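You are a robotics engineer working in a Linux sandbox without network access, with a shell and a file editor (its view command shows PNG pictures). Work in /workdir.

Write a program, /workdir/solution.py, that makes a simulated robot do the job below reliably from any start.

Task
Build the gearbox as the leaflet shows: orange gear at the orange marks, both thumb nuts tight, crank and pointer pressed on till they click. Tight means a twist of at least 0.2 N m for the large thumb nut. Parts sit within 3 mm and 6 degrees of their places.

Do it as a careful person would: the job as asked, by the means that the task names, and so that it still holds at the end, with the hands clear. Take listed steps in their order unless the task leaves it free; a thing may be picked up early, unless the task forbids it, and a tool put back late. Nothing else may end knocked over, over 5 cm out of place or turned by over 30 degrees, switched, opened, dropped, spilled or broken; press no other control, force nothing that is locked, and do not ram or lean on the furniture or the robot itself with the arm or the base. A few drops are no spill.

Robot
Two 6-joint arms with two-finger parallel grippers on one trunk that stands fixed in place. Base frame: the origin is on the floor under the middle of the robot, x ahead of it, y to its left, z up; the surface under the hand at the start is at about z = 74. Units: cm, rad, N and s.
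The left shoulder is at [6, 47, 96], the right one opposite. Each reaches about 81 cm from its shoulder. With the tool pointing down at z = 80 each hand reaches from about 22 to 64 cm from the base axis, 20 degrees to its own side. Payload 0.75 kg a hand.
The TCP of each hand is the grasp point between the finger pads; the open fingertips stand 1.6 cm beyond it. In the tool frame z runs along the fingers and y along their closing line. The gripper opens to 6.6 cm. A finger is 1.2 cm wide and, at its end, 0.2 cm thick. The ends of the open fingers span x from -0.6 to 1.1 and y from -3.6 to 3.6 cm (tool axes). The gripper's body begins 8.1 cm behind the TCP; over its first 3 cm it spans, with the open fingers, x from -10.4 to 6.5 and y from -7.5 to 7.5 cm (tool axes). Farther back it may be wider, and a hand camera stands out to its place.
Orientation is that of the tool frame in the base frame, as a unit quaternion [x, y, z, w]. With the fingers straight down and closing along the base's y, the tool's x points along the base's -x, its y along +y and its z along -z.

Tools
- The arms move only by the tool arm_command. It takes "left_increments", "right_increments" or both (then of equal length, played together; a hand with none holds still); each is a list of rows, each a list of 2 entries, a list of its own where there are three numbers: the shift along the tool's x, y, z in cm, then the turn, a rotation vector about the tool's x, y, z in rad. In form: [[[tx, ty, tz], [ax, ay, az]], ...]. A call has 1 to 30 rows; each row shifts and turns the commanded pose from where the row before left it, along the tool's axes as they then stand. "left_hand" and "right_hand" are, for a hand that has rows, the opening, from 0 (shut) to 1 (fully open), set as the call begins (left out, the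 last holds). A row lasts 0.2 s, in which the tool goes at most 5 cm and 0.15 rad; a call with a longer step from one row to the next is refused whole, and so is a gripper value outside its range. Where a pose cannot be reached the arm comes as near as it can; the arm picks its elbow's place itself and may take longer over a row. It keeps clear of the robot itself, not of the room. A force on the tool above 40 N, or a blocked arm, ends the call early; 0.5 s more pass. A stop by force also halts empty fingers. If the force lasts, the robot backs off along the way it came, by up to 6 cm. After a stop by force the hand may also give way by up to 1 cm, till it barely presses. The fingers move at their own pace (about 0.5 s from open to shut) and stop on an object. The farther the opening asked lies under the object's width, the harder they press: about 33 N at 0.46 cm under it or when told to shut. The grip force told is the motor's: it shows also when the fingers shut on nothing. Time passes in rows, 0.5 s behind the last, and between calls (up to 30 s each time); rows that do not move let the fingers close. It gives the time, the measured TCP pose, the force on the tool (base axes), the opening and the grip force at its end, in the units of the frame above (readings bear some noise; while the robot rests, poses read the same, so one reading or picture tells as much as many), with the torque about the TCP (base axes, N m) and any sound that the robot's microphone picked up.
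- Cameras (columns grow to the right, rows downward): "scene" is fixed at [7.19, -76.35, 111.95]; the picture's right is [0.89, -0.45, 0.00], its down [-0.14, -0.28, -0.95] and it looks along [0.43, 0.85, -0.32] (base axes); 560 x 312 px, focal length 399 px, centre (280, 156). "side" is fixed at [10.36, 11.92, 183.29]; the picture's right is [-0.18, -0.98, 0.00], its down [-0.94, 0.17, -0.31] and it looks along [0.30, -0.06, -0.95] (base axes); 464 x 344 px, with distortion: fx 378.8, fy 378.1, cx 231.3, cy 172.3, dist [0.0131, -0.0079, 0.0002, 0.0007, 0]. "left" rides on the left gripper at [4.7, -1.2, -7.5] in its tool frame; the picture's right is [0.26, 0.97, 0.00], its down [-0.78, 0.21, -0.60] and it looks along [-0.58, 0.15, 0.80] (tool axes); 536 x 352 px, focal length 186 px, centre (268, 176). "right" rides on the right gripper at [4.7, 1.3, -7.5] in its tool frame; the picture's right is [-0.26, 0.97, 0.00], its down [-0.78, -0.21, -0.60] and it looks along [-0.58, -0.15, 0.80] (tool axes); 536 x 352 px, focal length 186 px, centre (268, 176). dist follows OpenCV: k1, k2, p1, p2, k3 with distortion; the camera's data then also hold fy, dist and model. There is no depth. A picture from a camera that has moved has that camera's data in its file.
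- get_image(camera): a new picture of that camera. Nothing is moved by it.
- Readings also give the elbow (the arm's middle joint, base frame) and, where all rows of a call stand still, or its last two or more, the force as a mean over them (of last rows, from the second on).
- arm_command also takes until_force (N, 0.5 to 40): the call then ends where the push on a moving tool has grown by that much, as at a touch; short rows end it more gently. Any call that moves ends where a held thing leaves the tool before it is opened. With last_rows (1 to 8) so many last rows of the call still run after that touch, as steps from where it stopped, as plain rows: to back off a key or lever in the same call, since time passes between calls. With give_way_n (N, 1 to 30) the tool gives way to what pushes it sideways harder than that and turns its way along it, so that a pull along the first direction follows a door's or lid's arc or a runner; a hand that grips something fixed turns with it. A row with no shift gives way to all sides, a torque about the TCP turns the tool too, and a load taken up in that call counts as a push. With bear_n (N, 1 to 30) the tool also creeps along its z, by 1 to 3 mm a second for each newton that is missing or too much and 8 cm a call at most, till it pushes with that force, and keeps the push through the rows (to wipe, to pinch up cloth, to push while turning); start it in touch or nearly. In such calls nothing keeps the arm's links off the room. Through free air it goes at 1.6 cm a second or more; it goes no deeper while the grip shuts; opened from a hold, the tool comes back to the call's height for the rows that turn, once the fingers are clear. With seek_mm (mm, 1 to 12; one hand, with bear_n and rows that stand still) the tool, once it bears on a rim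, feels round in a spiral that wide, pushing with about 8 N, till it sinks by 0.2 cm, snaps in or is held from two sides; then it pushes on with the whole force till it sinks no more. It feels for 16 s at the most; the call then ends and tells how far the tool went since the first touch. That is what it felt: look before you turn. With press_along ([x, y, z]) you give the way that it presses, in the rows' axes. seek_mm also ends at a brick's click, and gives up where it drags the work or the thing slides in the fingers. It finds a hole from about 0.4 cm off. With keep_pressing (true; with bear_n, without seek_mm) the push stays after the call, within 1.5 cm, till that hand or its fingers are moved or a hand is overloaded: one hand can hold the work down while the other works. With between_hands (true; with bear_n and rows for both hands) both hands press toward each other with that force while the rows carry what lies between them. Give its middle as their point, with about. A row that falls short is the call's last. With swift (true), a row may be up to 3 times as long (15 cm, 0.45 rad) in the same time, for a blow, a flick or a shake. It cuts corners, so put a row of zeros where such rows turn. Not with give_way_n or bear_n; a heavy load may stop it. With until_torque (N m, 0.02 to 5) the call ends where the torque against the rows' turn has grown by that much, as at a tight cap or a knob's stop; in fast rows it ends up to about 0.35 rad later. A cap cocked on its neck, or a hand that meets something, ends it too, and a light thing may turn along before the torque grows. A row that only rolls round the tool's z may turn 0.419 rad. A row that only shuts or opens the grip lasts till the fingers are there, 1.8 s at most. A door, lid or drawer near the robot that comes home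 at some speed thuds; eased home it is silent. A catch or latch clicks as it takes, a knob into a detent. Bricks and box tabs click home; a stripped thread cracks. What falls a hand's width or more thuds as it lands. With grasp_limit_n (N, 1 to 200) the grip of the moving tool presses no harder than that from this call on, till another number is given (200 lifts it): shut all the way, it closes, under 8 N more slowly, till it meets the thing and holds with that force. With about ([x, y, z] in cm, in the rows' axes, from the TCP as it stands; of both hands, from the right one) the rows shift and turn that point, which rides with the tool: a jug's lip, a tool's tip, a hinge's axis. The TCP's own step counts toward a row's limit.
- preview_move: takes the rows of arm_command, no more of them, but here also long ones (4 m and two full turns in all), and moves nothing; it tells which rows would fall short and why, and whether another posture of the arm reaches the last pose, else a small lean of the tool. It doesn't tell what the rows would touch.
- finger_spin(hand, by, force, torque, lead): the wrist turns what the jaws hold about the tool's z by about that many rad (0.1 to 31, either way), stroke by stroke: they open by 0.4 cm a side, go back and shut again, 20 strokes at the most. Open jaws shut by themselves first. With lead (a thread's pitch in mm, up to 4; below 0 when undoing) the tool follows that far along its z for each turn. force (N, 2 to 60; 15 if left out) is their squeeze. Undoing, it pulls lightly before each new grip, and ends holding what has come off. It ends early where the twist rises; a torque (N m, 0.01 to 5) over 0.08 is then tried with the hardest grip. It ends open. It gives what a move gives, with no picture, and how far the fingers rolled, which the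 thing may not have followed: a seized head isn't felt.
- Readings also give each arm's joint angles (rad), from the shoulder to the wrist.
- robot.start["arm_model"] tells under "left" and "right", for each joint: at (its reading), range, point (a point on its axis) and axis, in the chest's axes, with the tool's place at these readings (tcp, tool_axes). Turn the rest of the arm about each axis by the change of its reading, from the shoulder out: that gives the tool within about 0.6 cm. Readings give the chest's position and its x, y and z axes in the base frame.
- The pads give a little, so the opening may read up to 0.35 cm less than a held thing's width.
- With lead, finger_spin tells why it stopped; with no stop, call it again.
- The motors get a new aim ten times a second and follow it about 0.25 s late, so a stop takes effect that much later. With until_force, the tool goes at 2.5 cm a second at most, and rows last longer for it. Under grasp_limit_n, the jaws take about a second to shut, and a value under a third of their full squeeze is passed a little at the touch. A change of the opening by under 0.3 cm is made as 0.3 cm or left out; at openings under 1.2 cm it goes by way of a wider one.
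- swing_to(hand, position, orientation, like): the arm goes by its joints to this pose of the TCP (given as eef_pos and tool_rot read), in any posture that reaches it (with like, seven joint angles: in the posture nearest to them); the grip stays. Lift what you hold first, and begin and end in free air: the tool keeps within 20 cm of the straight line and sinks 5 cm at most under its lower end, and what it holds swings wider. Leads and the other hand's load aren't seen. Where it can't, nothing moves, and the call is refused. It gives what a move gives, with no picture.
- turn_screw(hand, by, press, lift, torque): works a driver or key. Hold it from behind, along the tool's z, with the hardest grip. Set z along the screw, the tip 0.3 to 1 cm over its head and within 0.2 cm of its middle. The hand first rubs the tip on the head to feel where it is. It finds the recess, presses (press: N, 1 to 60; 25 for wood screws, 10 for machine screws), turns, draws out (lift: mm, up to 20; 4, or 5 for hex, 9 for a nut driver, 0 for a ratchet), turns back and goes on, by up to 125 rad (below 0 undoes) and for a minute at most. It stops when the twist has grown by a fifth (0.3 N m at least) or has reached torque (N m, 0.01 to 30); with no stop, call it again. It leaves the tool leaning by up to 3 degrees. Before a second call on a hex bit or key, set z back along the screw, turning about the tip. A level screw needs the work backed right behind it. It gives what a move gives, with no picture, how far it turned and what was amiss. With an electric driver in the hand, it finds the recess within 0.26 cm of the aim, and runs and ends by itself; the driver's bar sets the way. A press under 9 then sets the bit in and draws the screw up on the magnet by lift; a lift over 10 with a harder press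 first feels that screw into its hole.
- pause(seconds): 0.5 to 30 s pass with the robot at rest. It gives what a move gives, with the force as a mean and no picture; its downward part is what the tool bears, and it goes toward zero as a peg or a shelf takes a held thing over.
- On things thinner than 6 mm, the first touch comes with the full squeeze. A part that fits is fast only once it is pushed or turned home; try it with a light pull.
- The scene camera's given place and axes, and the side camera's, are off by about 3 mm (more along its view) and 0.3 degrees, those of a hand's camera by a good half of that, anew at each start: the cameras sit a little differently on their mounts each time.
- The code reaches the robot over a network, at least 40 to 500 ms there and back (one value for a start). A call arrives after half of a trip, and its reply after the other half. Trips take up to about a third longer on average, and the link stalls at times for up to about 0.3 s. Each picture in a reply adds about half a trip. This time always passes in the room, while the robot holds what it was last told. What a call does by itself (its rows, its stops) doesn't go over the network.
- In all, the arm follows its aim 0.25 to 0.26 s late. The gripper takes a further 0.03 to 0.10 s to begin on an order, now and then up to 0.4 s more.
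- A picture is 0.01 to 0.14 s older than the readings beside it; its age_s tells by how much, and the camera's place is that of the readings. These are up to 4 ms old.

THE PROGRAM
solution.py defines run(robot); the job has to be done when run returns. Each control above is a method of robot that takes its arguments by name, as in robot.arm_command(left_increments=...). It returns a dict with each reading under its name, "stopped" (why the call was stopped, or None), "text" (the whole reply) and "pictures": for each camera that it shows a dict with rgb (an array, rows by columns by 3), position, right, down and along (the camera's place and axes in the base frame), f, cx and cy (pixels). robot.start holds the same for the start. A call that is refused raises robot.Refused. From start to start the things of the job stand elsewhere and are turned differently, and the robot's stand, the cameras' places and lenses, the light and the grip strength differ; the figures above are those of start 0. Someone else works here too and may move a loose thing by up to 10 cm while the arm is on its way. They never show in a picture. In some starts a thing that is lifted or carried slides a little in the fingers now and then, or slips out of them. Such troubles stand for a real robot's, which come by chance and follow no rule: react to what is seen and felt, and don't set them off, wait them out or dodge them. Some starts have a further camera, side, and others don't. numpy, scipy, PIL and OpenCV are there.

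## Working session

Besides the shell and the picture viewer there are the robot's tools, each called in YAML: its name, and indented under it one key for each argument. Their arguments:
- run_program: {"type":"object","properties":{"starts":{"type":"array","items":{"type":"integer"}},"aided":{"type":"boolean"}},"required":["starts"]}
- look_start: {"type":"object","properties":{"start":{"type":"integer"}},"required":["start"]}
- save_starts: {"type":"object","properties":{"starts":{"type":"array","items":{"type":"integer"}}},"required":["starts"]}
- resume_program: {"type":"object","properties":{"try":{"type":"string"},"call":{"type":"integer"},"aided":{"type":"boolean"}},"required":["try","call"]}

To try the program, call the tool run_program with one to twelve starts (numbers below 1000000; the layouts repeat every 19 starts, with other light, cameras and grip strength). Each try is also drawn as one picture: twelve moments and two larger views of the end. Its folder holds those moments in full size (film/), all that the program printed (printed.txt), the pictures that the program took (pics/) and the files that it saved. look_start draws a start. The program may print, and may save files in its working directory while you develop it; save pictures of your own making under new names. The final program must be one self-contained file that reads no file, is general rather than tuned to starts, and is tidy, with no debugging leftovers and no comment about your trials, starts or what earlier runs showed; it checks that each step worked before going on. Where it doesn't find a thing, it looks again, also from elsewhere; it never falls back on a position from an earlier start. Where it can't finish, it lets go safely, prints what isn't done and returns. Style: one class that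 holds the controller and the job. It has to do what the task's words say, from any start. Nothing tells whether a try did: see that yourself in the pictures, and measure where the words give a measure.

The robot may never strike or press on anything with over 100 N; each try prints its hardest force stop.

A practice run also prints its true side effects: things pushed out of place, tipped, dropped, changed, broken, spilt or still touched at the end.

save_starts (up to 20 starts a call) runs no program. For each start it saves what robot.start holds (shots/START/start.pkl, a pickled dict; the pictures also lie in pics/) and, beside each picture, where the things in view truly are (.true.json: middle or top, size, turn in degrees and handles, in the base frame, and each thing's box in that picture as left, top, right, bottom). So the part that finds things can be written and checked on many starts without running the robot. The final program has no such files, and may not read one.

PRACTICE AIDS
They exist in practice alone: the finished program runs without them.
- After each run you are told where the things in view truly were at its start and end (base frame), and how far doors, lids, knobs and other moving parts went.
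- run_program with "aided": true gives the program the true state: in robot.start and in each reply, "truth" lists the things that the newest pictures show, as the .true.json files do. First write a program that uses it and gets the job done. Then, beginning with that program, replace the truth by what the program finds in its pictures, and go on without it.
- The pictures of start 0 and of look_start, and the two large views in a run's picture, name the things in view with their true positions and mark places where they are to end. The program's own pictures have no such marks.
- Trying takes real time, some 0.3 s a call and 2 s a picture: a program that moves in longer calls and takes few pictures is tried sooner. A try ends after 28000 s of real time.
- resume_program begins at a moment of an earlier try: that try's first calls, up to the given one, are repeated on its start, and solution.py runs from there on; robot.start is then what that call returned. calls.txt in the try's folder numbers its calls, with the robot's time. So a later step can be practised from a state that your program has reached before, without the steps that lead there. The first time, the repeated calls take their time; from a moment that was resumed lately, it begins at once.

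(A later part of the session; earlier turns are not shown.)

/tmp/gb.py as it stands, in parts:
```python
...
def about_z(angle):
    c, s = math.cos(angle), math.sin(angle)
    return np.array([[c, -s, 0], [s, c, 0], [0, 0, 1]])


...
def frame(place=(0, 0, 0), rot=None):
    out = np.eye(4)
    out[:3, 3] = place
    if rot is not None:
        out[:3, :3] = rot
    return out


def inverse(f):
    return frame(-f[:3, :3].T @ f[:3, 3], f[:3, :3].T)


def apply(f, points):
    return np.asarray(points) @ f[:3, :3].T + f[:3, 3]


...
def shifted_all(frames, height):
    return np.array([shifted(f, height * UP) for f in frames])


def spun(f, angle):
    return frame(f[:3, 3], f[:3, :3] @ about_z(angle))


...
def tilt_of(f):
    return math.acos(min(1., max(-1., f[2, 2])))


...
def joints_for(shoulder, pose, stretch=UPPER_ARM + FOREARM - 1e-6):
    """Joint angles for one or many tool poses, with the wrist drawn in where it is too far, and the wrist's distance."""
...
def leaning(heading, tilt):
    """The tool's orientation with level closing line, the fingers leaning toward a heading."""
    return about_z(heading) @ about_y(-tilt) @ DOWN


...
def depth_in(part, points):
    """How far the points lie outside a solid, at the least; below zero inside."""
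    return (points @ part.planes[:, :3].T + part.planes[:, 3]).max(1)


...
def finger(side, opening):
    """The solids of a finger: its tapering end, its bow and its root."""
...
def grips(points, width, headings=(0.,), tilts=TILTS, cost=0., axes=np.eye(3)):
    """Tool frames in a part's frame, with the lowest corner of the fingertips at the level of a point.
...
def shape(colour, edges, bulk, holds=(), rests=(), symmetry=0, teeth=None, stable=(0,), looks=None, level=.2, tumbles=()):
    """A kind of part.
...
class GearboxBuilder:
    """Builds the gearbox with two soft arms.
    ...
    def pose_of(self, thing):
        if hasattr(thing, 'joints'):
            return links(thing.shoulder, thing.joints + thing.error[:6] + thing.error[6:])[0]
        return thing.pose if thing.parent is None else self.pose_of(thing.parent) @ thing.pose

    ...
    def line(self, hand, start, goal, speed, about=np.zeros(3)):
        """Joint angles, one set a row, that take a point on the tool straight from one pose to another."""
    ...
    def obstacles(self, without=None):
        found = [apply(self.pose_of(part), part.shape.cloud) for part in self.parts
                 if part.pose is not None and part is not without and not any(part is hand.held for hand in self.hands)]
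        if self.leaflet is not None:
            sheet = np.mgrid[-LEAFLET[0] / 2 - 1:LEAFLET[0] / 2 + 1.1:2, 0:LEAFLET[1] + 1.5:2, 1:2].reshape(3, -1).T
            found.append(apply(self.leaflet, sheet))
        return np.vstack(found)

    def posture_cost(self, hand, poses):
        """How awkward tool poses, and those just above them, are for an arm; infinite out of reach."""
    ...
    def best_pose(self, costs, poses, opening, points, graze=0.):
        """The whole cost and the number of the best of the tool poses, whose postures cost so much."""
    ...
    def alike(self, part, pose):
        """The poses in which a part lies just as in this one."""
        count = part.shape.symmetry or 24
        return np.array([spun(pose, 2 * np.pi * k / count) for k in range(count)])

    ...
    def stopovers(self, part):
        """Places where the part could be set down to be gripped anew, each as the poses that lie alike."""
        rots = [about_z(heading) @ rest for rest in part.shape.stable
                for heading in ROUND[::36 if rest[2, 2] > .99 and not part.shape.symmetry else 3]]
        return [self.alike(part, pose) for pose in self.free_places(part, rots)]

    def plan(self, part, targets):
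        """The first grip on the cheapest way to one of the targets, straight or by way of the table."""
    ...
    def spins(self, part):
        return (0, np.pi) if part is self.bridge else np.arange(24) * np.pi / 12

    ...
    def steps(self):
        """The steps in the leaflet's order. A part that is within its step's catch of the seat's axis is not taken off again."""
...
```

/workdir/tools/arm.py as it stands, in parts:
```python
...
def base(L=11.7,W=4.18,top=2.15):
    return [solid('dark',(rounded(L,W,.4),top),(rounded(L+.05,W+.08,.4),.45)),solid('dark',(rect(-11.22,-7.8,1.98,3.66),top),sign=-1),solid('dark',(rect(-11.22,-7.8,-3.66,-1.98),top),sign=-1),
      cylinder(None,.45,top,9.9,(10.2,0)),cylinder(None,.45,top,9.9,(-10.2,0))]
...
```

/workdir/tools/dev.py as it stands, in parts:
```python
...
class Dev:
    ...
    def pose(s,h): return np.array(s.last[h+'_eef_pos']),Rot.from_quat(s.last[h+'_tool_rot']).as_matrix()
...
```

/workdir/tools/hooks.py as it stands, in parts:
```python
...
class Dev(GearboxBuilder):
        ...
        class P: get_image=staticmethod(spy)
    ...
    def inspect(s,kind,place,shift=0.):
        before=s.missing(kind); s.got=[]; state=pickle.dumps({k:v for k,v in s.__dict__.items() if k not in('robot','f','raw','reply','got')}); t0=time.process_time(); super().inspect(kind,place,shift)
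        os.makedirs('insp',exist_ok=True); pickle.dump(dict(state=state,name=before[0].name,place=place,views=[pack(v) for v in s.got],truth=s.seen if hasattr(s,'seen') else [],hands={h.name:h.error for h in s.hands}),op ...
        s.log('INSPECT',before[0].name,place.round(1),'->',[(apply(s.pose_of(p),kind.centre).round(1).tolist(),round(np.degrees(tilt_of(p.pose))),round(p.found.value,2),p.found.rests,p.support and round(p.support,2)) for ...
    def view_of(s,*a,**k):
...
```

```bash
cd /workdir/tools; cat t_pl.py; cat ../src/b_shapes.py | sed -n 29,133p; sed -n 95,160p ../src/a_geo.py
```

```text
from hooks import *
b=Dev.__new__(Dev); b.__dict__.update(pickle.load(open(sys.argv[1],'rb'))); k=int(sys.argv[2]); st=b.steps()[k]; p=[p for p in st.parts if p.seat is None][0]
T=np.array([b.pose_of(b.base)@spun(st.seat,a) for a in b.spins(p)]); P=b.plan(p,shifted_all(T,.2))
print(P.hand.name,P.cost,P.final,np.degrees(P.grip.tilt)); print(P.take); print(joints_for(P.hand.shoulder,P.take)); print(b.pose_of(p)); print(b.pose_of(b.base))
HAND_BODY = [prism(None, rectangle(-3.5, 3.5, -7.5, 7.5), -12., -8.1),
             prism(None, rectangle(-10.4, -3, -2.6, 2.6), -14., -8.1),
             prism(None, rectangle(2.9, 6.5, -3.1, 3.1), -11., -6.5),
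             cylinder(None, 4.2, -22., -12., count=8)]
HAND_CORNERS = np.vstack([part.points for part in HAND_BODY])
TRUNK = (12., 19.5)


def grips(points, width, headings=(0.,), tilts=TILTS, cost=0., axes=np.eye(3)):
    """Tool frames in a part's frame, with the lowest corner of the fingertips at the level of a point.

    The points, headings and tilts are in the given axes (rows), of which the third is up.
    """
    found = []
    for point in points:
        for heading in headings:
            for tilt in tilts:
                rot = leaning(heading, tilt)
                along = np.clip(tilt, -.33, .33)
                place = point + UP * (TIP_HALF - abs(along)) * abs(math.sin(tilt)) - rot @ (FINGERTIP + [along, 0, 0])
                found.append(Record(frame=frame(rot=np.transpose(axes)) @ frame(place, rot), width=width, tilt=tilt, cost=cost))
    return found


def shape(colour, edges, bulk, holds=(), rests=(), symmetry=0, teeth=None, stable=(0,), looks=None, level=.2, tumbles=()):
    """A kind of part.

    Symmetry counts its like positions about z (0: round). Rests are ways it can lie, stable those it is set down in.
    Holds are grips to fit it with, tumbles grips to turn it over with.
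    """
    points = np.vstack([part.points for part in bulk])
    centre = (points.min(0) + points.max(0)) / 2
    rests = [aligning(np.array(down) / np.linalg.norm(down), -UP) for down in [-UP, *rests]]
    return Record(colour=colour, edges=edges, bulk=bulk, grips=holds, tumbles=tumbles, symmetry=symmetry, teeth=teeth,
                  rests=rests, stable=[rests[k] for k in stable], level=TABLE + level,
                  looks=looks or [part for part in edges if part.shows], points=points, cloud=cloud(bulk, .8),
                  centre=centre, radius=np.linalg.norm(points - centre, axis=1).max())


def gear_shape(colour, count, low, height, pinion):
    pitch, high = count / 8, low + .78
    core = [cylinder(colour, .472, 0, height, chamfer=.09, count=16), cylinder(colour, .736, 1.6, 5.95, count=16)]
    if pinion:
        core.append(cylinder(colour, 1.45, high, high + 1.05, count=16, sigma=np.inf))
    tooth = np.array([(pitch + r, side * w) for r, w in ((-.4, .18), (0, .13), (.22, .06)) for side in (-1, 1)])
    teeth = [prism(colour, tooth @ about_z(2 * np.pi * k / count)[:2, :2], low, high) for k in range(count)]
    lying = [(low + .1, 0, -pitch + .2), (height - high, 0, pitch - .2)]
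    return shape(colour, core + [cylinder(colour, pitch - .31, low, high)] + teeth,
                 core + [cylinder(colour, pitch + .1, low, high, count=16)],
                 grips([(0, 0, height - 1.4)], .95, tilts=ANY_TILTS), lying, stable=[2 if count < 12 else 1],
                 teeth=Record(count=count, radius=pitch + .05, level=(low + high) / 2),
                 looks=core + [cylinder(colour, pitch + .03, low, high, count=16)])


def base_shape():
    block = solid('dark', (rounded(11.7, 4.18, .4), DECK), (rounded(11.75, 4.26, .4), .45), sigma=(1, 4))
    marks = [solid('dark', (rectangle(-11.22, -7.8, side * 1.98, side * 3.66), DECK), sign=-1, shows='orange')
             for side in (-1, 1)]
    studs = [cylinder(None, .42, DECK, STUD_TOP, (x, 0), count=8) for x in STUDS]
    return shape('dark', [block] + marks, [prism('dark', rectangle(-11.7, 11.7, -4.2, 4.2), .1, DECK)] + studs, symmetry=1, level=.1)


def bearing_shape():
    seal = [solid('seal', (ring(1.13), .8)), solid('seal', (ring(.67), .8), sign=-1)]
    return shape('seal', seal, [cylinder(None, 1.3, 0, .8, count=12)], grips([(0, 0, .5)], 2.6), level=.7)


def sleeve_shape():
    body = [cylinder('dark', .79, 0, 5, chamfer=.05)]
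    return shape('dark', body, [cylinder('dark', .79, 0, 5, count=12)], grips([(0, 0, 3.3)], 1.6, tilts=ANY_TILTS), [(1, 0, 0)])


def bridge_shape():
    holes = [(ring(1.33, (x, 0)), 1.) for x in POCKETS] + [(ring(.44, (x, 0)), 1.) for x in STUDS]
    edges = [solid('white', (rounded(11.62, 1.81, .43), 1.))] + [solid('white', hole, sign=-1, sigma=2) for hole in holes]
    return shape('white', edges, [prism('white', rectangle(-11.6, 11.6, -1.8, 1.8), 0, 1)],
                 grips([(0, 0, .1)], 3.6, tilts=TILTS[:7]) + grips([(-4, 0, .1), (4, 0, .1)], 3.6, tilts=TILTS[:6], cost=3),
                 symmetry=2, level=1.1)


def nut_shape():
    body = cylinder('blue', 1.31, 0, 1.3, chamfer=.08, sigma=1.5)
    return shape('blue', [body, solid('blue', (ring(.55), 1.3), sign=-1)], [cylinder('blue', 1.31, 0, 1.3, count=12)],
                 grips([(0, 0, .3)], 2.65), [(1, 0, 0)])


def crank_shape():
    arm = np.vstack([ring(.7, count=16), ring(.66, (2.41, 0), 16)])
    parts = [cylinder('orange', .94, 0, 1.59, chamfer=.05), prism('orange', arm, 1.15, 1.57),
             cylinder('dark', .61, 1.57, 3.73, (2.41, 0), chamfer=.06)]
    sides = [(0, side, .11) for side in (-1, 1)]
    holds = grips([(0, 0, .4)], 1.9, (0, np.pi), TILTS[:6])
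    holds += grips([(1.06, 0, .8)], 4.05, (np.pi / 2, -np.pi / 2), np.r_[TILTS, np.radians([58, 65, 78, 90, -45, -52, -58, -65, -78, -90])])
    return shape('orange', parts, parts, holds, sides + [(1.15, 0, -2.15), (-2.13, 0, 2.7)], symmetry=1, stable=(1, 2))


def pointer_shape():
    parts = [cylinder('red', .937, 0, 1.58, chamfer=.04), prism('red', np.vstack([ring(.937), [2.57, 0]]), 1.2, 1.58)]
    holds = grips([(0, 0, .45)], 1.9, np.radians([0, 20, -20, 180, 160, 200]))
    flanks = [np.array([math.cos(1.2), side * math.sin(1.2), 0]) for side in (1, -1)]
    tumbles = grips([(0, 0, -.8)], 1.9, ROUND[::3], (-.35, .5), axes=DOWN)
    for down in flanks:
        axes = [UP, np.cross(UP, down), -down]
        tumbles += grips([(.3, 0, -.35)], 1.9, [0], (-.3, -.15), axes=axes) + grips([(.3, 0, -.35)], 1.9, [np.pi], [.25], 1., axes)
    return shape('red', parts, parts, holds, [UP, (1.2, 0, -1.63), *flanks], symmetry=1, tumbles=tumbles)

def select(record, keep):
    return Record(**{name: value[keep] for name, value in vars(record).items()})


# ---------------------------------------------------------------- arm

UPPER_ARM, ELBOW_BEND, FOREARM, WRIST = math.hypot(30, 6), math.atan2(6, 30), 30., 20.
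STRETCH = 59.4
STIFFNESS = np.array([4300., 26500., 22700., 1040., 3700., 1040.])
FRICTION, LOAD_FRICTION = np.array([5.6, 4.4, 2.7, 1.4, 1., 4.7]) / 1000, .43
FINGERTIP = np.array([.36, 0., 1.61])


def links(shoulder, q):
    """The tool's frame, and a point on the axis and the axis of each joint."""
    upper = about_z(q[0]) @ about_y(q[1])
    elbow = shoulder + upper @ [6., 0., 30.]
    fore = upper @ about_y(q[2])
    wrist = elbow + fore[:, 2] * FOREARM
    hand = fore @ about_z(q[3]) @ about_y(q[4])
    return (frame(wrist + hand[:, 2] * WRIST, hand @ about_z(q[5])),
            np.array([shoulder, shoulder, elbow, wrist, wrist, wrist]),
            np.array([UP, upper[:, 1], upper[:, 1], fore[:, 2], hand[:, 1], hand[:, 2]]))


def joints_for(shoulder, pose, stretch=UPPER_ARM + FOREARM - 1e-6):
    """Joint angles for one or many tool poses, with the wrist drawn in where it is too far, and the wrist's distance."""
    x, y, z = np.moveaxis(pose[..., :3, 3] - WRIST * pose[..., :3, 2] - shoulder, -1, 0)
    distance = np.sqrt(x ** 2 + y ** 2 + z ** 2)
    drawn = np.minimum(distance, stretch)
    bend = np.arccos(np.clip((drawn ** 2 - UPPER_ARM ** 2 - FOREARM ** 2) / (2 * UPPER_ARM * FOREARM), -1, 1))
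    lean = np.arccos(np.clip(z / drawn, -1, 1)) - np.arctan2(FOREARM * np.sin(bend), UPPER_ARM + FOREARM * np.cos(bend))
    heading = np.arctan2(y, x)
    c, s, cos, sin = (f(angle)[..., None] for angle in (heading, lean + bend) for f in (np.cos, np.sin))
    outward, across = c * pose[..., 0, :3] + s * pose[..., 1, :3], c * pose[..., 1, :3] - s * pose[..., 0, :3]
    under, along = cos * outward - sin * pose[..., 2, :3], sin * outward + cos * pose[..., 2, :3]
    return np.stack([heading, lean - ELBOW_BEND, bend + ELBOW_BEND, np.arctan2(across[..., 2], under[..., 2]),
                     np.arccos(np.clip(along[..., 2], -1, 1)), np.arctan2(along[..., 1], -along[..., 0])], -1), distance


def sag(shoulder, q, push):
    """How far the arm's weight and a push of the fingertips bend each joint away from its command."""
    tool, points, axes = links(shoulder, q)
    torque = np.zeros((6, 3))
    for point, force, carriers in ((points[2], -7.4 * UP, 2), (points[3], -8 * UP, 3), (apply(tool, FINGERTIP), -.5 * UP - push, 6)):
        torque[:carriers] += np.cross(point - points[:carriers], force)
    return (torque * axes).sum(1) / STIFFNESS


def leaning(heading, tilt):
    """The tool's orientation with level closing line, the fingers leaning toward a heading."""
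    return about_z(heading) @ about_y(-tilt) @ DOWN


# ---------------------------------------------------------------- solids

def ring(radius, centre=(0, 0), count=24):
    angle = np.arange(count) * 2 * np.pi / count
    radius = radius * (1 + np.pi ** 2 / (3 * count ** 2))
    return np.add(centre, radius * np.c_[np.cos(angle), np.sin(angle)])


def rectangle(left, right, near, far):
    return np.array([[left, near], [right, near], [right, far], [left, far]], float)
```

```bash
cd /workdir/tools; cat > t_pl2.py <<'EOF'
from hooks import *
def load(path):
    b=GearboxBuilder.__new__(GearboxBuilder); b.__dict__.update(pickle.load(open(path,'rb'))); return b
def why(b,p,poses,label):
    pts=b.obstacles(p)
    for hand in b.hands:
        nfin=0; nok=0; best=np.inf; dmin=99
        for g in p.shape.grips:
            T=poses@g.frame; c=b.posture_cost(hand,T); nfin+=np.isfinite(c).sum(); dmin=min(dmin,joints_for(hand.shoulder,T)[1].min())
            v,_=b.best_pose(c,T,g.width+.9,pts); nok+=np.isfinite(v); best=min(best,v)
        print('  ',label,hand.name,'posture ok',nfin,'contact ok',nok,'best',round(best,2),'dmin',round(dmin,1))
if __name__=='__main__':
  for a in sys.argv[1:]:
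    run,k=a.split(':'); k=int(k); b=load(glob.glob(f'/workdir/runs/*{run}/s{k}.pkl')[-1]); st=b.steps()[k]
    for p in [p for p in st.parts if p.seat is None and p.pose is not None]:
        T=shifted_all(np.array([b.pose_of(b.base)@spun(st.seat,a) for a in b.spins(p)]),.2)
        print(a,p.name,b.pose_of(p)[:3,3].round(1),round(np.degrees(tilt_of(p.pose))),'target',T[0,:3,3].round(1),'leaflet',b.leaflet[:2,3].round(1),b.leaflet[:2,2].round(2))
        t=time.time(); P=b.plan(p,T); print('  plan',P and (P.hand.name,round(P.cost,1),P.final),round(time.time()-t,1))
        why(b,p,b.alike(p,b.pose_of(p)),'take'); why(b,p,T,'put'); print('   stopovers',len(b.stopovers(p)))
EOF
python t_pl2.py 039_start105:10 039_start106:17 039_start112:17 039_start113:17 039_start109:16
```

```text
039_start105:10 bridge [ 55.5 -12.8  75.3] 1 target [44.6 14.3 81.3] leaflet [62.5 14.3] [-0.91  0.06]
  plan None 0.1
   take left posture ok 0 contact ok 0 best inf dmin 65.4
   take right posture ok 17 contact ok 17 best 0.32 dmin 53.4
   put left posture ok 33 contact ok 18 best 0.06 dmin 40.5
   put right posture ok 0 contact ok 0 best inf dmin 60.9
   stopovers 66
039_start106:17 pointer [68.7 16.8 74. ] 1 target [52.9  3.8 83.4] leaflet [73.   9.3] [-0.91  0.  ]
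  plan None 0.5
   take left posture ok 0 contact ok 0 best inf dmin 56.8
   take right posture ok 0 contact ok 0 best inf dmin 76.7
   put left posture ok 256 contact ok 36 best 0.61 dmin 47.3
   put right posture ok 116 contact ok 24 best 1.43 dmin 52.6
   stopovers 544
039_start112:17 pointer [58.2  9.9 73.9] 0 target [46.  -1.7 83.3] leaflet [66.3  3.1] [-0.9  -0.16]
  plan None 0.5
   take left posture ok 0 contact ok 0 best inf dmin 60.1
   take right posture ok 0 contact ok 0 best inf dmin 61.3
   put left posture ok 280 contact ok 42 best 0.46 dmin 46.5
   put right posture ok 396 contact ok 48 best 0.23 dmin 43.9
   stopovers 577
039_start113:17 pointer [59.8  9.1 74. ] 1 target [49.4 -5.2 83.3] leaflet [67.4  1.9] [-0.91 -0.03]
  plan None 0.5
   take left posture ok 10 contact ok 0 best inf dmin 51.3
   take right posture ok 0 contact ok 0 best inf dmin 62.5
   put left posture ok 146 contact ok 30 best 1.18 dmin 51.3
   put right posture ok 404 contact ok 48 best 0.22 dmin 43.8
   stopovers 526
039_start109:16 thumb nut [ 27.1 -32.7  73.4] 0 target [44.4 -7.3 82.3] leaflet [62.6  6.6] [-0.91  0.  ]
  plan None 0.2
   take left posture ok 0 contact ok 0 best inf dmin 66.4
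   take right posture ok 77 contact ok 0 best inf dmin 12.3
   put left posture ok 29 contact ok 5 best 1.05 dmin 49.9
   put right posture ok 131 contact ok 9 best 0.06 dmin 38.7
   stopovers 51
```

```bash
cd /workdir/tools; grep -n "TILTS =\|TABLE =\|TABLE,\|LEAFLET =\|LEAFLET,\|ROUND =" ../src/*.py | head; cat > t_pl3.py <<'EOF'
from t_pl2 import *
for a in ('039_start106:17','039_start112:17','039_start113:17'):
    run,k=a.split(':'); b=load(glob.glob(f'/workdir/runs/*{run}/s{k}.pkl')[-1]); p=b.pointer; pts=b.obstacles(p); pose=b.pose_of(p)
    yaw=np.degrees(np.arctan2(pose[1,0],pose[0,0])); print(a,pose[:3,3].round(1),'yaw',round(yaw))
    for hand in b.hands:
      for tilt in (0,15,29,36,43,50,58,65):
        row=[]
        for h in range(-90,91,10):
            g=grips([(0,0,.45)],1.9,[np.radians(h)],[np.radians(tilt)])[0]; T=(frame(np.r_[pose[:2,3],max(pose[2,3],TABLE)])@g.frame)[None]
            c=b.posture_cost(hand,T); v=b.best_pose(c,T,2.8,pts)[0]
            row.append('  .' if not np.isfinite(c[0]) else '  x' if not np.isfinite(v) else f'{min(v,99):3.0f}')
        if set(row)!={'  .'}: print(' ',hand.name[0],f'{tilt:2d}',''.join(row))
b=load('/workdir/runs/039_start105/s10.pkl'); W=b.wood.reshape(AREA[1]-AREA[0]); im=np.clip(128+127*W,0,255).astype(np.uint8); im=cv2.cvtColor(cv2.resize(im,None,fx=8,fy=8,interpolation=0),cv2.COLOR_GRAY2BGR)
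px=lambda p:(int((p[1]-AREA[0,1])*8+4),int((p[0]-AREA[0,0])*8+4))
for p in b.obstacles(): cv2.circle(im,px(p),1,(0,0,255))
for P in b.stopovers(b.bridge): cv2.line(im,px(apply(P[0],[-11,0,0])),px(apply(P[0],[11,0,0])),(0,200,0))
cv2.imwrite('/workdir/view/a.png',im[::-1,::-1])
EOF
python t_pl3.py
```

```text
../src/a_geo.py:14:TABLE = 74.
../src/b_shapes.py:13:ROUND = np.radians(np.arange(0, 360, 10))
../src/b_shapes.py:14:LEAFLET, LEAFLET_LEAN = (42., 29.7), .42
../src/b_shapes.py:15:TILTS = np.radians([0, 8, 15, 22, 29, 36, 42, 47, 52])
../src/b_shapes.py:16:ANY_TILTS = np.r_[TILTS, np.radians([60, 70, 80, 95, 110, -25, -45, -60, -75, -95])]
039_start106:17 [68.7 16.8 74. ] yaw -79
  l 36   .  .  .  .  .  x  x  x  x  .  .  .  .  .  .  .  .  .  .
  l 43   .  .  .  .  x  x  x  x  x  x  .  .  .  .  .  .  .  .  .
  l 50   .  .  .  .  x  .  .  .  .  x  .  .  .  .  .  .  .  .  .
039_start112:17 [58.2  9.9 73.9] yaw 57
  l 29   .  x  x  x  x  x  x  x  x  x  x  .  .  .  .  .  .  .  .
  l 36   x  x  x  x  x  x  x  x  x  x  x  x  .  .  .  .  .  .  .
  l 43   x  x  x  x  .  .  .  .  x  x  x  x  .  .  .  .  .  .  .
  l 50   x  x  x  x  .  .  .  .  x  x  x  x  .  .  .  .  .  .  .
039_start113:17 [59.8  9.1 74. ] yaw -172
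  l 29   .  .  x  x  x  x  x  x  x  x  .  .  .  .  .  .  .  .  .
  l 36   .  4  x  x  x  x  x  x  x  x  x  .  .  .  .  .  .  .  .
  l 43   .  4  x  x  .  .  .  .  x  x  x  .  .  .  .  .  .  .  .
  l 50   .  4  x  x  .  .  .  .  x  x  x  .  .  .  .  .  .  .  .
```

View /workdir/view/a.png

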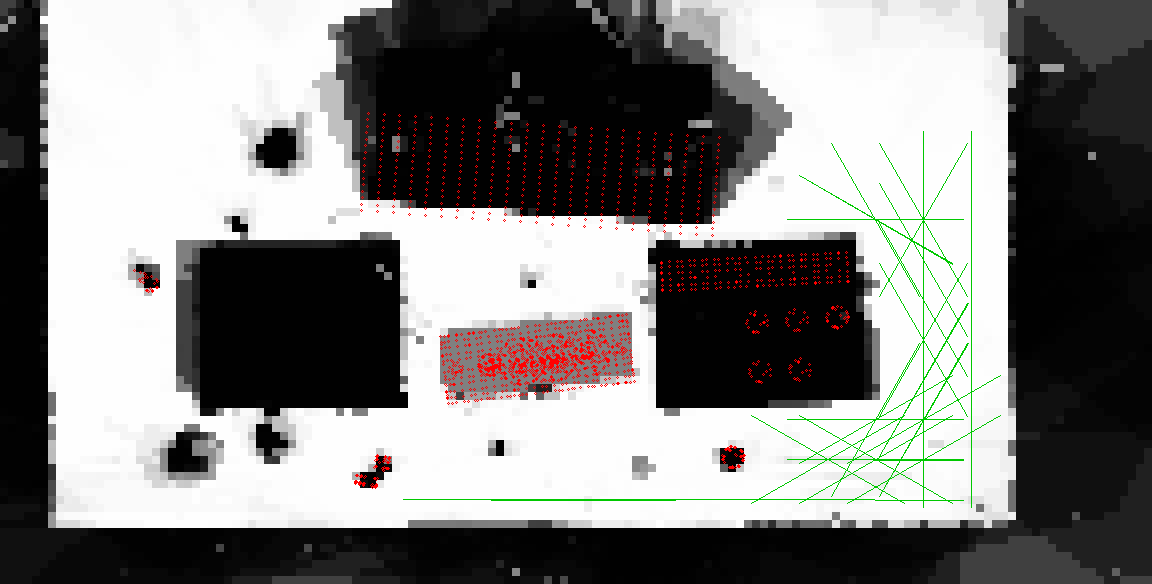

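```bash
cd /workdir/tools; cat > t_pl3.py <<'EOF'
from t_pl2 import *
def block(b,p,T,opening):
    F=finger(-1,opening)+finger(1,opening); best=(9,'')
    own=[(q.name[0].upper() if q is b.base else q.name[0],apply(b.pose_of(q),q.shape.cloud)) for q in b.parts if q.pose is not None and q is not p]
    own.append(('L',apply(b.leaflet,np.mgrid[-22:22.1:2,0:31:2,1:2].reshape(3,-1).T)))
    for k,s in enumerate(F+HAND_BODY):
        g=apply(T,s.points)[:,2].min()-TABLE+.3*(k in(0,3)); best=min(best,(g+1*(k in(0,3)),f'T{k}'))
        for n,P in own: best=min(best,(depth_in(s,apply(inverse(T),P)).min()+.4*(k in(0,3)),f'{n}{k}'))
    return best[1]
for a in sys.argv[1:]:
    run,k=a.split(':'); b=load(glob.glob(f'/workdir/runs/*{run}/s{k}.pkl')[-1]); p=b.pointer; pts=b.obstacles(p); pose=b.pose_of(p)
    yaw=np.degrees(np.arctan2(pose[1,0],pose[0,0])); print(a,pose[:3,3].round(1),'yaw',round(yaw),'crank',b.pose_of(b.crank)[:3,3].round(0))
    for hand in b.hands:
      for tilt in (0,15,22,29,36,43,50,58,65):
        row=[]
        for h in range(-100,91,10):
            g=grips([(0,0,.45)],1.9,[np.radians(h)],[np.radians(tilt)])[0]; T=(frame(np.r_[pose[:2,3],max(pose[2,3],TABLE)])@g.frame)[None]
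            c=b.posture_cost(hand,T); v=b.best_pose(c,T,2.8,pts)[0]
            row.append('  .' if not np.isfinite(c[0]) else f'{block(b,p,T[0],2.8):>3}' if not np.isfinite(v) else f'{min(v,99):3.0f}')
        if set(row)!={'  .'}: print(' ',hand.name[0],f'{tilt:2d}',''.join(row))
EOF
python t_pl3.py 039_start106:17 039_start106:0 039_start112:17 039_start112:0 039_start113:0
```

```text
039_start106:17 [68.7 16.8 74. ] yaw -79 crank [52. 28. 74.]
  l 36   .  .  .  .  .  . b6 b8 b8 b8  .  .  .  .  .  .  .  .  .  .
  l 43   .  .  .  .  . b6 b6 b6 t9 B9 s8  .  .  .  .  .  .  .  .  .
  l 50   .  .  .  .  . b6  .  .  .  . o9  .  .  .  .  .  .  .  .  .
039_start106:0 [68.4 16.3 73.9] yaw -80 crank [52. 28. 74.]
  l 36   .  .  .  .  .  . B6 B8 B8 B8  .  .  .  .  .  .  .  .  .  .
  l 43   .  .  .  .  . B6 B6  . B9 B9 B9  .  .  .  .  .  .  .  .  .
  l 50   .  .  .  .  . B6  .  .  .  . B9  .  .  .  .  .  .  .  .  .
039_start112:17 [58.2  9.9 73.9] yaw 57 crank [32. 26. 75.]
  l 22   .  .  . t6 b6 b8 t8 b8 b8 b8 b8  .  .  .  .  .  .  .  .  .
  l 29   .  . b6 t6 t6 b8 b8 b8 b8 b8 b8 b8  .  .  .  .  .  .  .  .
  l 36   . b6 b6 t6 t6 t6 b8 s8 s8 o8 o8 t6 b8  .  .  .  .  .  .  .
  l 43   . L6 b6 t6 t6  .  .  .  . b6 t6 b6 b6  .  .  .  .  .  .  .
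  l 50   . L6 b6 t6 B6  .  .  .  . b6 t6 b6 o6  .  .  .  .  .  .  .
039_start112:0 [58.1  9.7 73.9] yaw 56 crank [32. 26. 75.]
  l 22   .  .  . B6  3 B8 B8 B8 B8 B8  4  .  .  .  .  .  .  .  .  .
  l 29   .  . B6 B6 B6 B8 B8 B8 B8 B6 B6 B6  .  .  .  .  .  .  .  .
  l 36   . B6 B6 B6 B6 B6 B8 B8 B8 B6 B6 B6  .  .  .  .  .  .  .  .
  l 43   . B6 B6 B6 B6  .  .  .  . B6 B6 B6 B6  .  .  .  .  .  .  .
  l 50   . L6 B6 B6 B6  .  .  .  . B6 B6 B6  .  .  .  .  .  .  .  .
039_start113:0 [59.8  9.  74. ] yaw -173 crank [36.  9. 75.]
  l 22   .  .  .  .  .  2  1 B8 B8  .  .  .  .  .  .  .  .  .  .  .
  l 29   .  .  . o8 B6 B6 o6 B8 B8 B8 B8  .  .  .  .  .  .  .  .  .
  l 36   .  . o8 o8 o8 B6 B6 B6 B8 B8 B8 B6  .  .  .  .  .  .  .  .
  l 43   .  . o8 o8 o6  .  .  .  . B8 B8 B6  .  .  .  .  .  .  .  .
  l 50   .  . o8 o8 o6  .  .  .  . B8 B6 B6  .  .  .  .  .  .  .  .
```

```bash
cd /workdir/tools; cat > t_pl4.py <<'EOF'
from t_pl2 import *
def gap(T,pts,opening):
    P=apply(inverse(T),pts[np.linalg.norm(pts-T[:3,3],axis=1)<24]); F=finger(-1,opening)+finger(1,opening)
    return min(min(depth_in(s,P).min(),apply(T,s.points)[:,2].min()-TABLE+(5 if k in(0,3) else 0)) for k,s in enumerate(F+HAND_BODY))
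for a in sys.argv[1:]:
    run,k=a.split(':'); b=load(glob.glob(f'/workdir/runs/*{run}/s{k}.pkl')[-1]); p=b.pointer; pts=b.obstacles(p); pose=b.pose_of(p)
    yaw=np.degrees(np.arctan2(pose[1,0],pose[0,0])); print(a,pose[:3,3].round(1),'yaw',round(yaw),'base',b.base.pose[:2,3].round(1))
    R=[]
    for hand in b.hands:
      for tilt in range(10,66,5):
        for h in range(-110,111,10):
          for psi in range(-180,180,15):
            rot=leaning(np.radians(h),np.radians(tilt))@about_z(np.radians(psi)); slope=abs(rot[2,1])
            if slope>.45: continue
            T=frame(np.r_[pose[:2,3],TABLE+.85]-rot@FINGERTIP,rot); R.append((hand,tilt,h,psi,slope,T))
    out=[]
    for hand in b.hands:
        M=[r for r in R if r[0] is hand]; C=b.posture_cost(hand,np.array([r[5] for r in M]))
        for r,c in zip(M,C):
            if np.isfinite(c): out.append((round(gap(r[5],pts,2.8),1),hand.name[0],*r[1:4],round(np.degrees(np.arcsin(r[4]))),round(c,1),round(float(joints_for(hand.shoulder,r[5])[1]),1)))
    for lim in (12,20,27): print(' ',lim,str(sorted([o for o in out if o[5]<=lim],reverse=True)[:4]).replace('np.float64',''))
EOF
python t_pl4.py 039_start106:17 039_start106:0 039_start112:17 039_start112:0 039_start113:17 039_start113:0
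```

```text
039_start106:17 [68.7 16.8 74. ] yaw -79 base [54.3  9.6]
  12 [((-0.3), 'l', 40, -50, -15, 10, (1.9), 57.6), ((-0.5), 'l', 40, -40, -15, 10, (1.7), 56.6), ((-0.5), 'l', 35, -40, 0, 0, (1.6), 58.0), ((-0.7), 'l', 40, -40, 165, 10, (2.6), 56.1)]
  20 [((0.5), 'l', 40, -50, 150, 19, (2.6), 57.1), ((0.0), 'l', 40, -50, -30, 19, (1.9), 57.6), ((-0.3), 'l', 40, -50, -15, 10, (1.9), 57.6), ((-0.5), 'l', 40, -40, -15, 10, (1.7), 56.6)]
  27 [((0.5), 'l', 40, -50, 150, 19, (2.6), 57.1), ((0.3), 'l', 45, -50, -30, 21, (2.2), 56.5), ((0.0), 'l', 40, -50, -30, 19, (1.9), 57.6), ((-0.3), 'l', 40, -50, -15, 10, (1.9), 57.6)]
039_start106:0 [68.4 16.3 73.9] yaw -80 base [54.   9.3]
  12 [((0.4), 'l', 40, -40, -15, 10, (1.7), 56.6), ((0.4), 'l', 35, -40, 0, 0, (1.6), 57.9), ((0.4), 'l', 35, -40, -15, 9, (1.6), 58.0), ((0.3), 'l', 35, -30, 15, 9, (1.4), 57.5)]
  20 [((0.9), 'l', 40, -50, -30, 19, (1.8), 57.6), ((0.6), 'l', 40, -50, 150, 19, (2.6), 57.0), ((0.5), 'l', 35, -20, 30, 17, (1.4), 57.6), ((0.4), 'l', 40, -40, -15, 10, (1.7), 56.6)]
  27 [((0.9), 'l', 40, -50, -30, 19, (1.8), 57.6), ((0.6), 'l', 45, -50, -30, 21, (2.2), 56.5), ((0.6), 'l', 40, -50, 150, 19, (2.6), 57.0), ((0.5), 'l', 35, -20, 30, 17, (1.4), 57.6)]
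039_start112:17 [58.2  9.9 73.9] yaw 57 base [47.   4.3]
  12 [((1.1), 'l', 20, -80, 150, 10, (2.1), 58.6), ((0.8), 'l', 25, -80, 150, 12, (1.7), 57.6), ((0.7), 'l', 25, -80, -30, 12, (1.2), 58.2), ((0.7), 'l', 20, -70, 165, 5, (1.6), 57.8)]
  20 [((1.1), 'l', 20, -80, 150, 10, (2.1), 58.6), ((0.8), 'l', 30, -80, -30, 14, (1.1), 57.2), ((0.8), 'l', 25, -80, 150, 12, (1.7), 57.6), ((0.7), 'l', 25, -80, -30, 12, (1.2), 58.2)]
  27 [((1.1), 'l', 35, -90, 45, 24, (2.1), 57.7), ((1.1), 'l', 20, -80, 150, 10, (2.1), 58.6), ((0.8), 'l', 30, -80, -30, 14, (1.1), 57.2), ((0.8), 'l', 25, -80, 150, 12, (1.7), 57.6)]
039_start112:0 [58.1  9.7 73.9] yaw 56 base [48.8  4.1]
  12 [((1.4), 'l', 20, -80, 150, 10, (2.1), 58.7), ((1.1), 'l', 15, -20, -30, 7, (1.3), 58.9), ((1.0), 'l', 25, -80, -30, 12, (1.2), 58.2), ((1.0), 'l', 20, -60, 0, 0, (0.8), 57.7)]
  20 [((1.4), 'l', 20, -80, 150, 10, (2.1), 58.7), ((1.2), 'l', 15, -60, 105, 14, (1.8), 58.8), ((1.1), 'l', 20, -80, 75, 19, (2.0), 58.8), ((1.1), 'l', 15, -20, -30, 7, (1.3), 58.9)]
  27 [((1.4), 'l', 20, -80, 150, 10, (2.1), 58.7), ((1.2), 'l', 15, -60, 105, 14, (1.8), 58.8), ((1.1), 'l', 20, -80, 75, 19, (2.0), 58.8), ((1.1), 'l', 15, -20, -30, 7, (1.3), 58.9)]
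039_start113:17 [59.8  9.1 74. ] yaw -172 base [49.4  0.9]
  12 [((1.2), 'l', 50, -80, 0, 0, (3.0), 55.9), ((1.1), 'l', 45, -80, -15, 11, (2.3), 56.5), ((1.0), 'l', 45, -80, 15, 11, (2.5), 56.4), ((1.0), 'l', 45, -80, 0, 0, (2.4), 56.5)]
  20 [((1.3), 'l', 40, -80, -150, 19, (1.9), 57.0), ((1.2), 'l', 50, -80, 0, 0, (3.0), 55.9), ((1.1), 'l', 45, -80, -15, 11, (2.3), 56.5), ((1.0), 'l', 45, -80, 15, 11, (2.5), 56.4)]
  27 [((1.7), 'l', 35, -80, 45, 24, (2.1), 57.7), ((1.6), 'l', 45, -80, 30, 21, (2.6), 56.3), ((1.3), 'l', 40, -80, -150, 19, (1.9), 57.0), ((1.3), 'l', 35, -80, -45, 24, (1.8), 58.1)]
039_start113:0 [59.8  9.  74. ] yaw -173 base [49.4  0.9]
  12 [((1.6), 'l', 20, -40, 0, 0, (1.3), 58.8), ((1.4), 'l', 20, -30, 15, 5, (1.4), 58.9), ((1.0), 'l', 25, -40, 0, 0, (0.7), 57.1), ((1.0), 'l', 25, -60, -15, 6, (1.1), 58.0)]
  20 [((1.6), 'l', 20, -40, 0, 0, (1.3), 58.8), ((1.6), 'l', 20, -50, 90, 20, (1.7), 58.7), ((1.5), 'l', 20, -40, -90, 20, (1.4), 58.5), ((1.4), 'l', 20, -30, 15, 5, (1.4), 58.9)]
  27 [((1.6), 'l', 20, -40, 0, 0, (1.3), 58.8), ((1.6), 'l', 20, -50, 90, 20, (1.7), 58.7), ((1.5), 'l', 25, -60, 75, 24, (1.4), 57.6), ((1.5), 'l', 20, -40, -90, 20, (1.4), 58.5)]
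```

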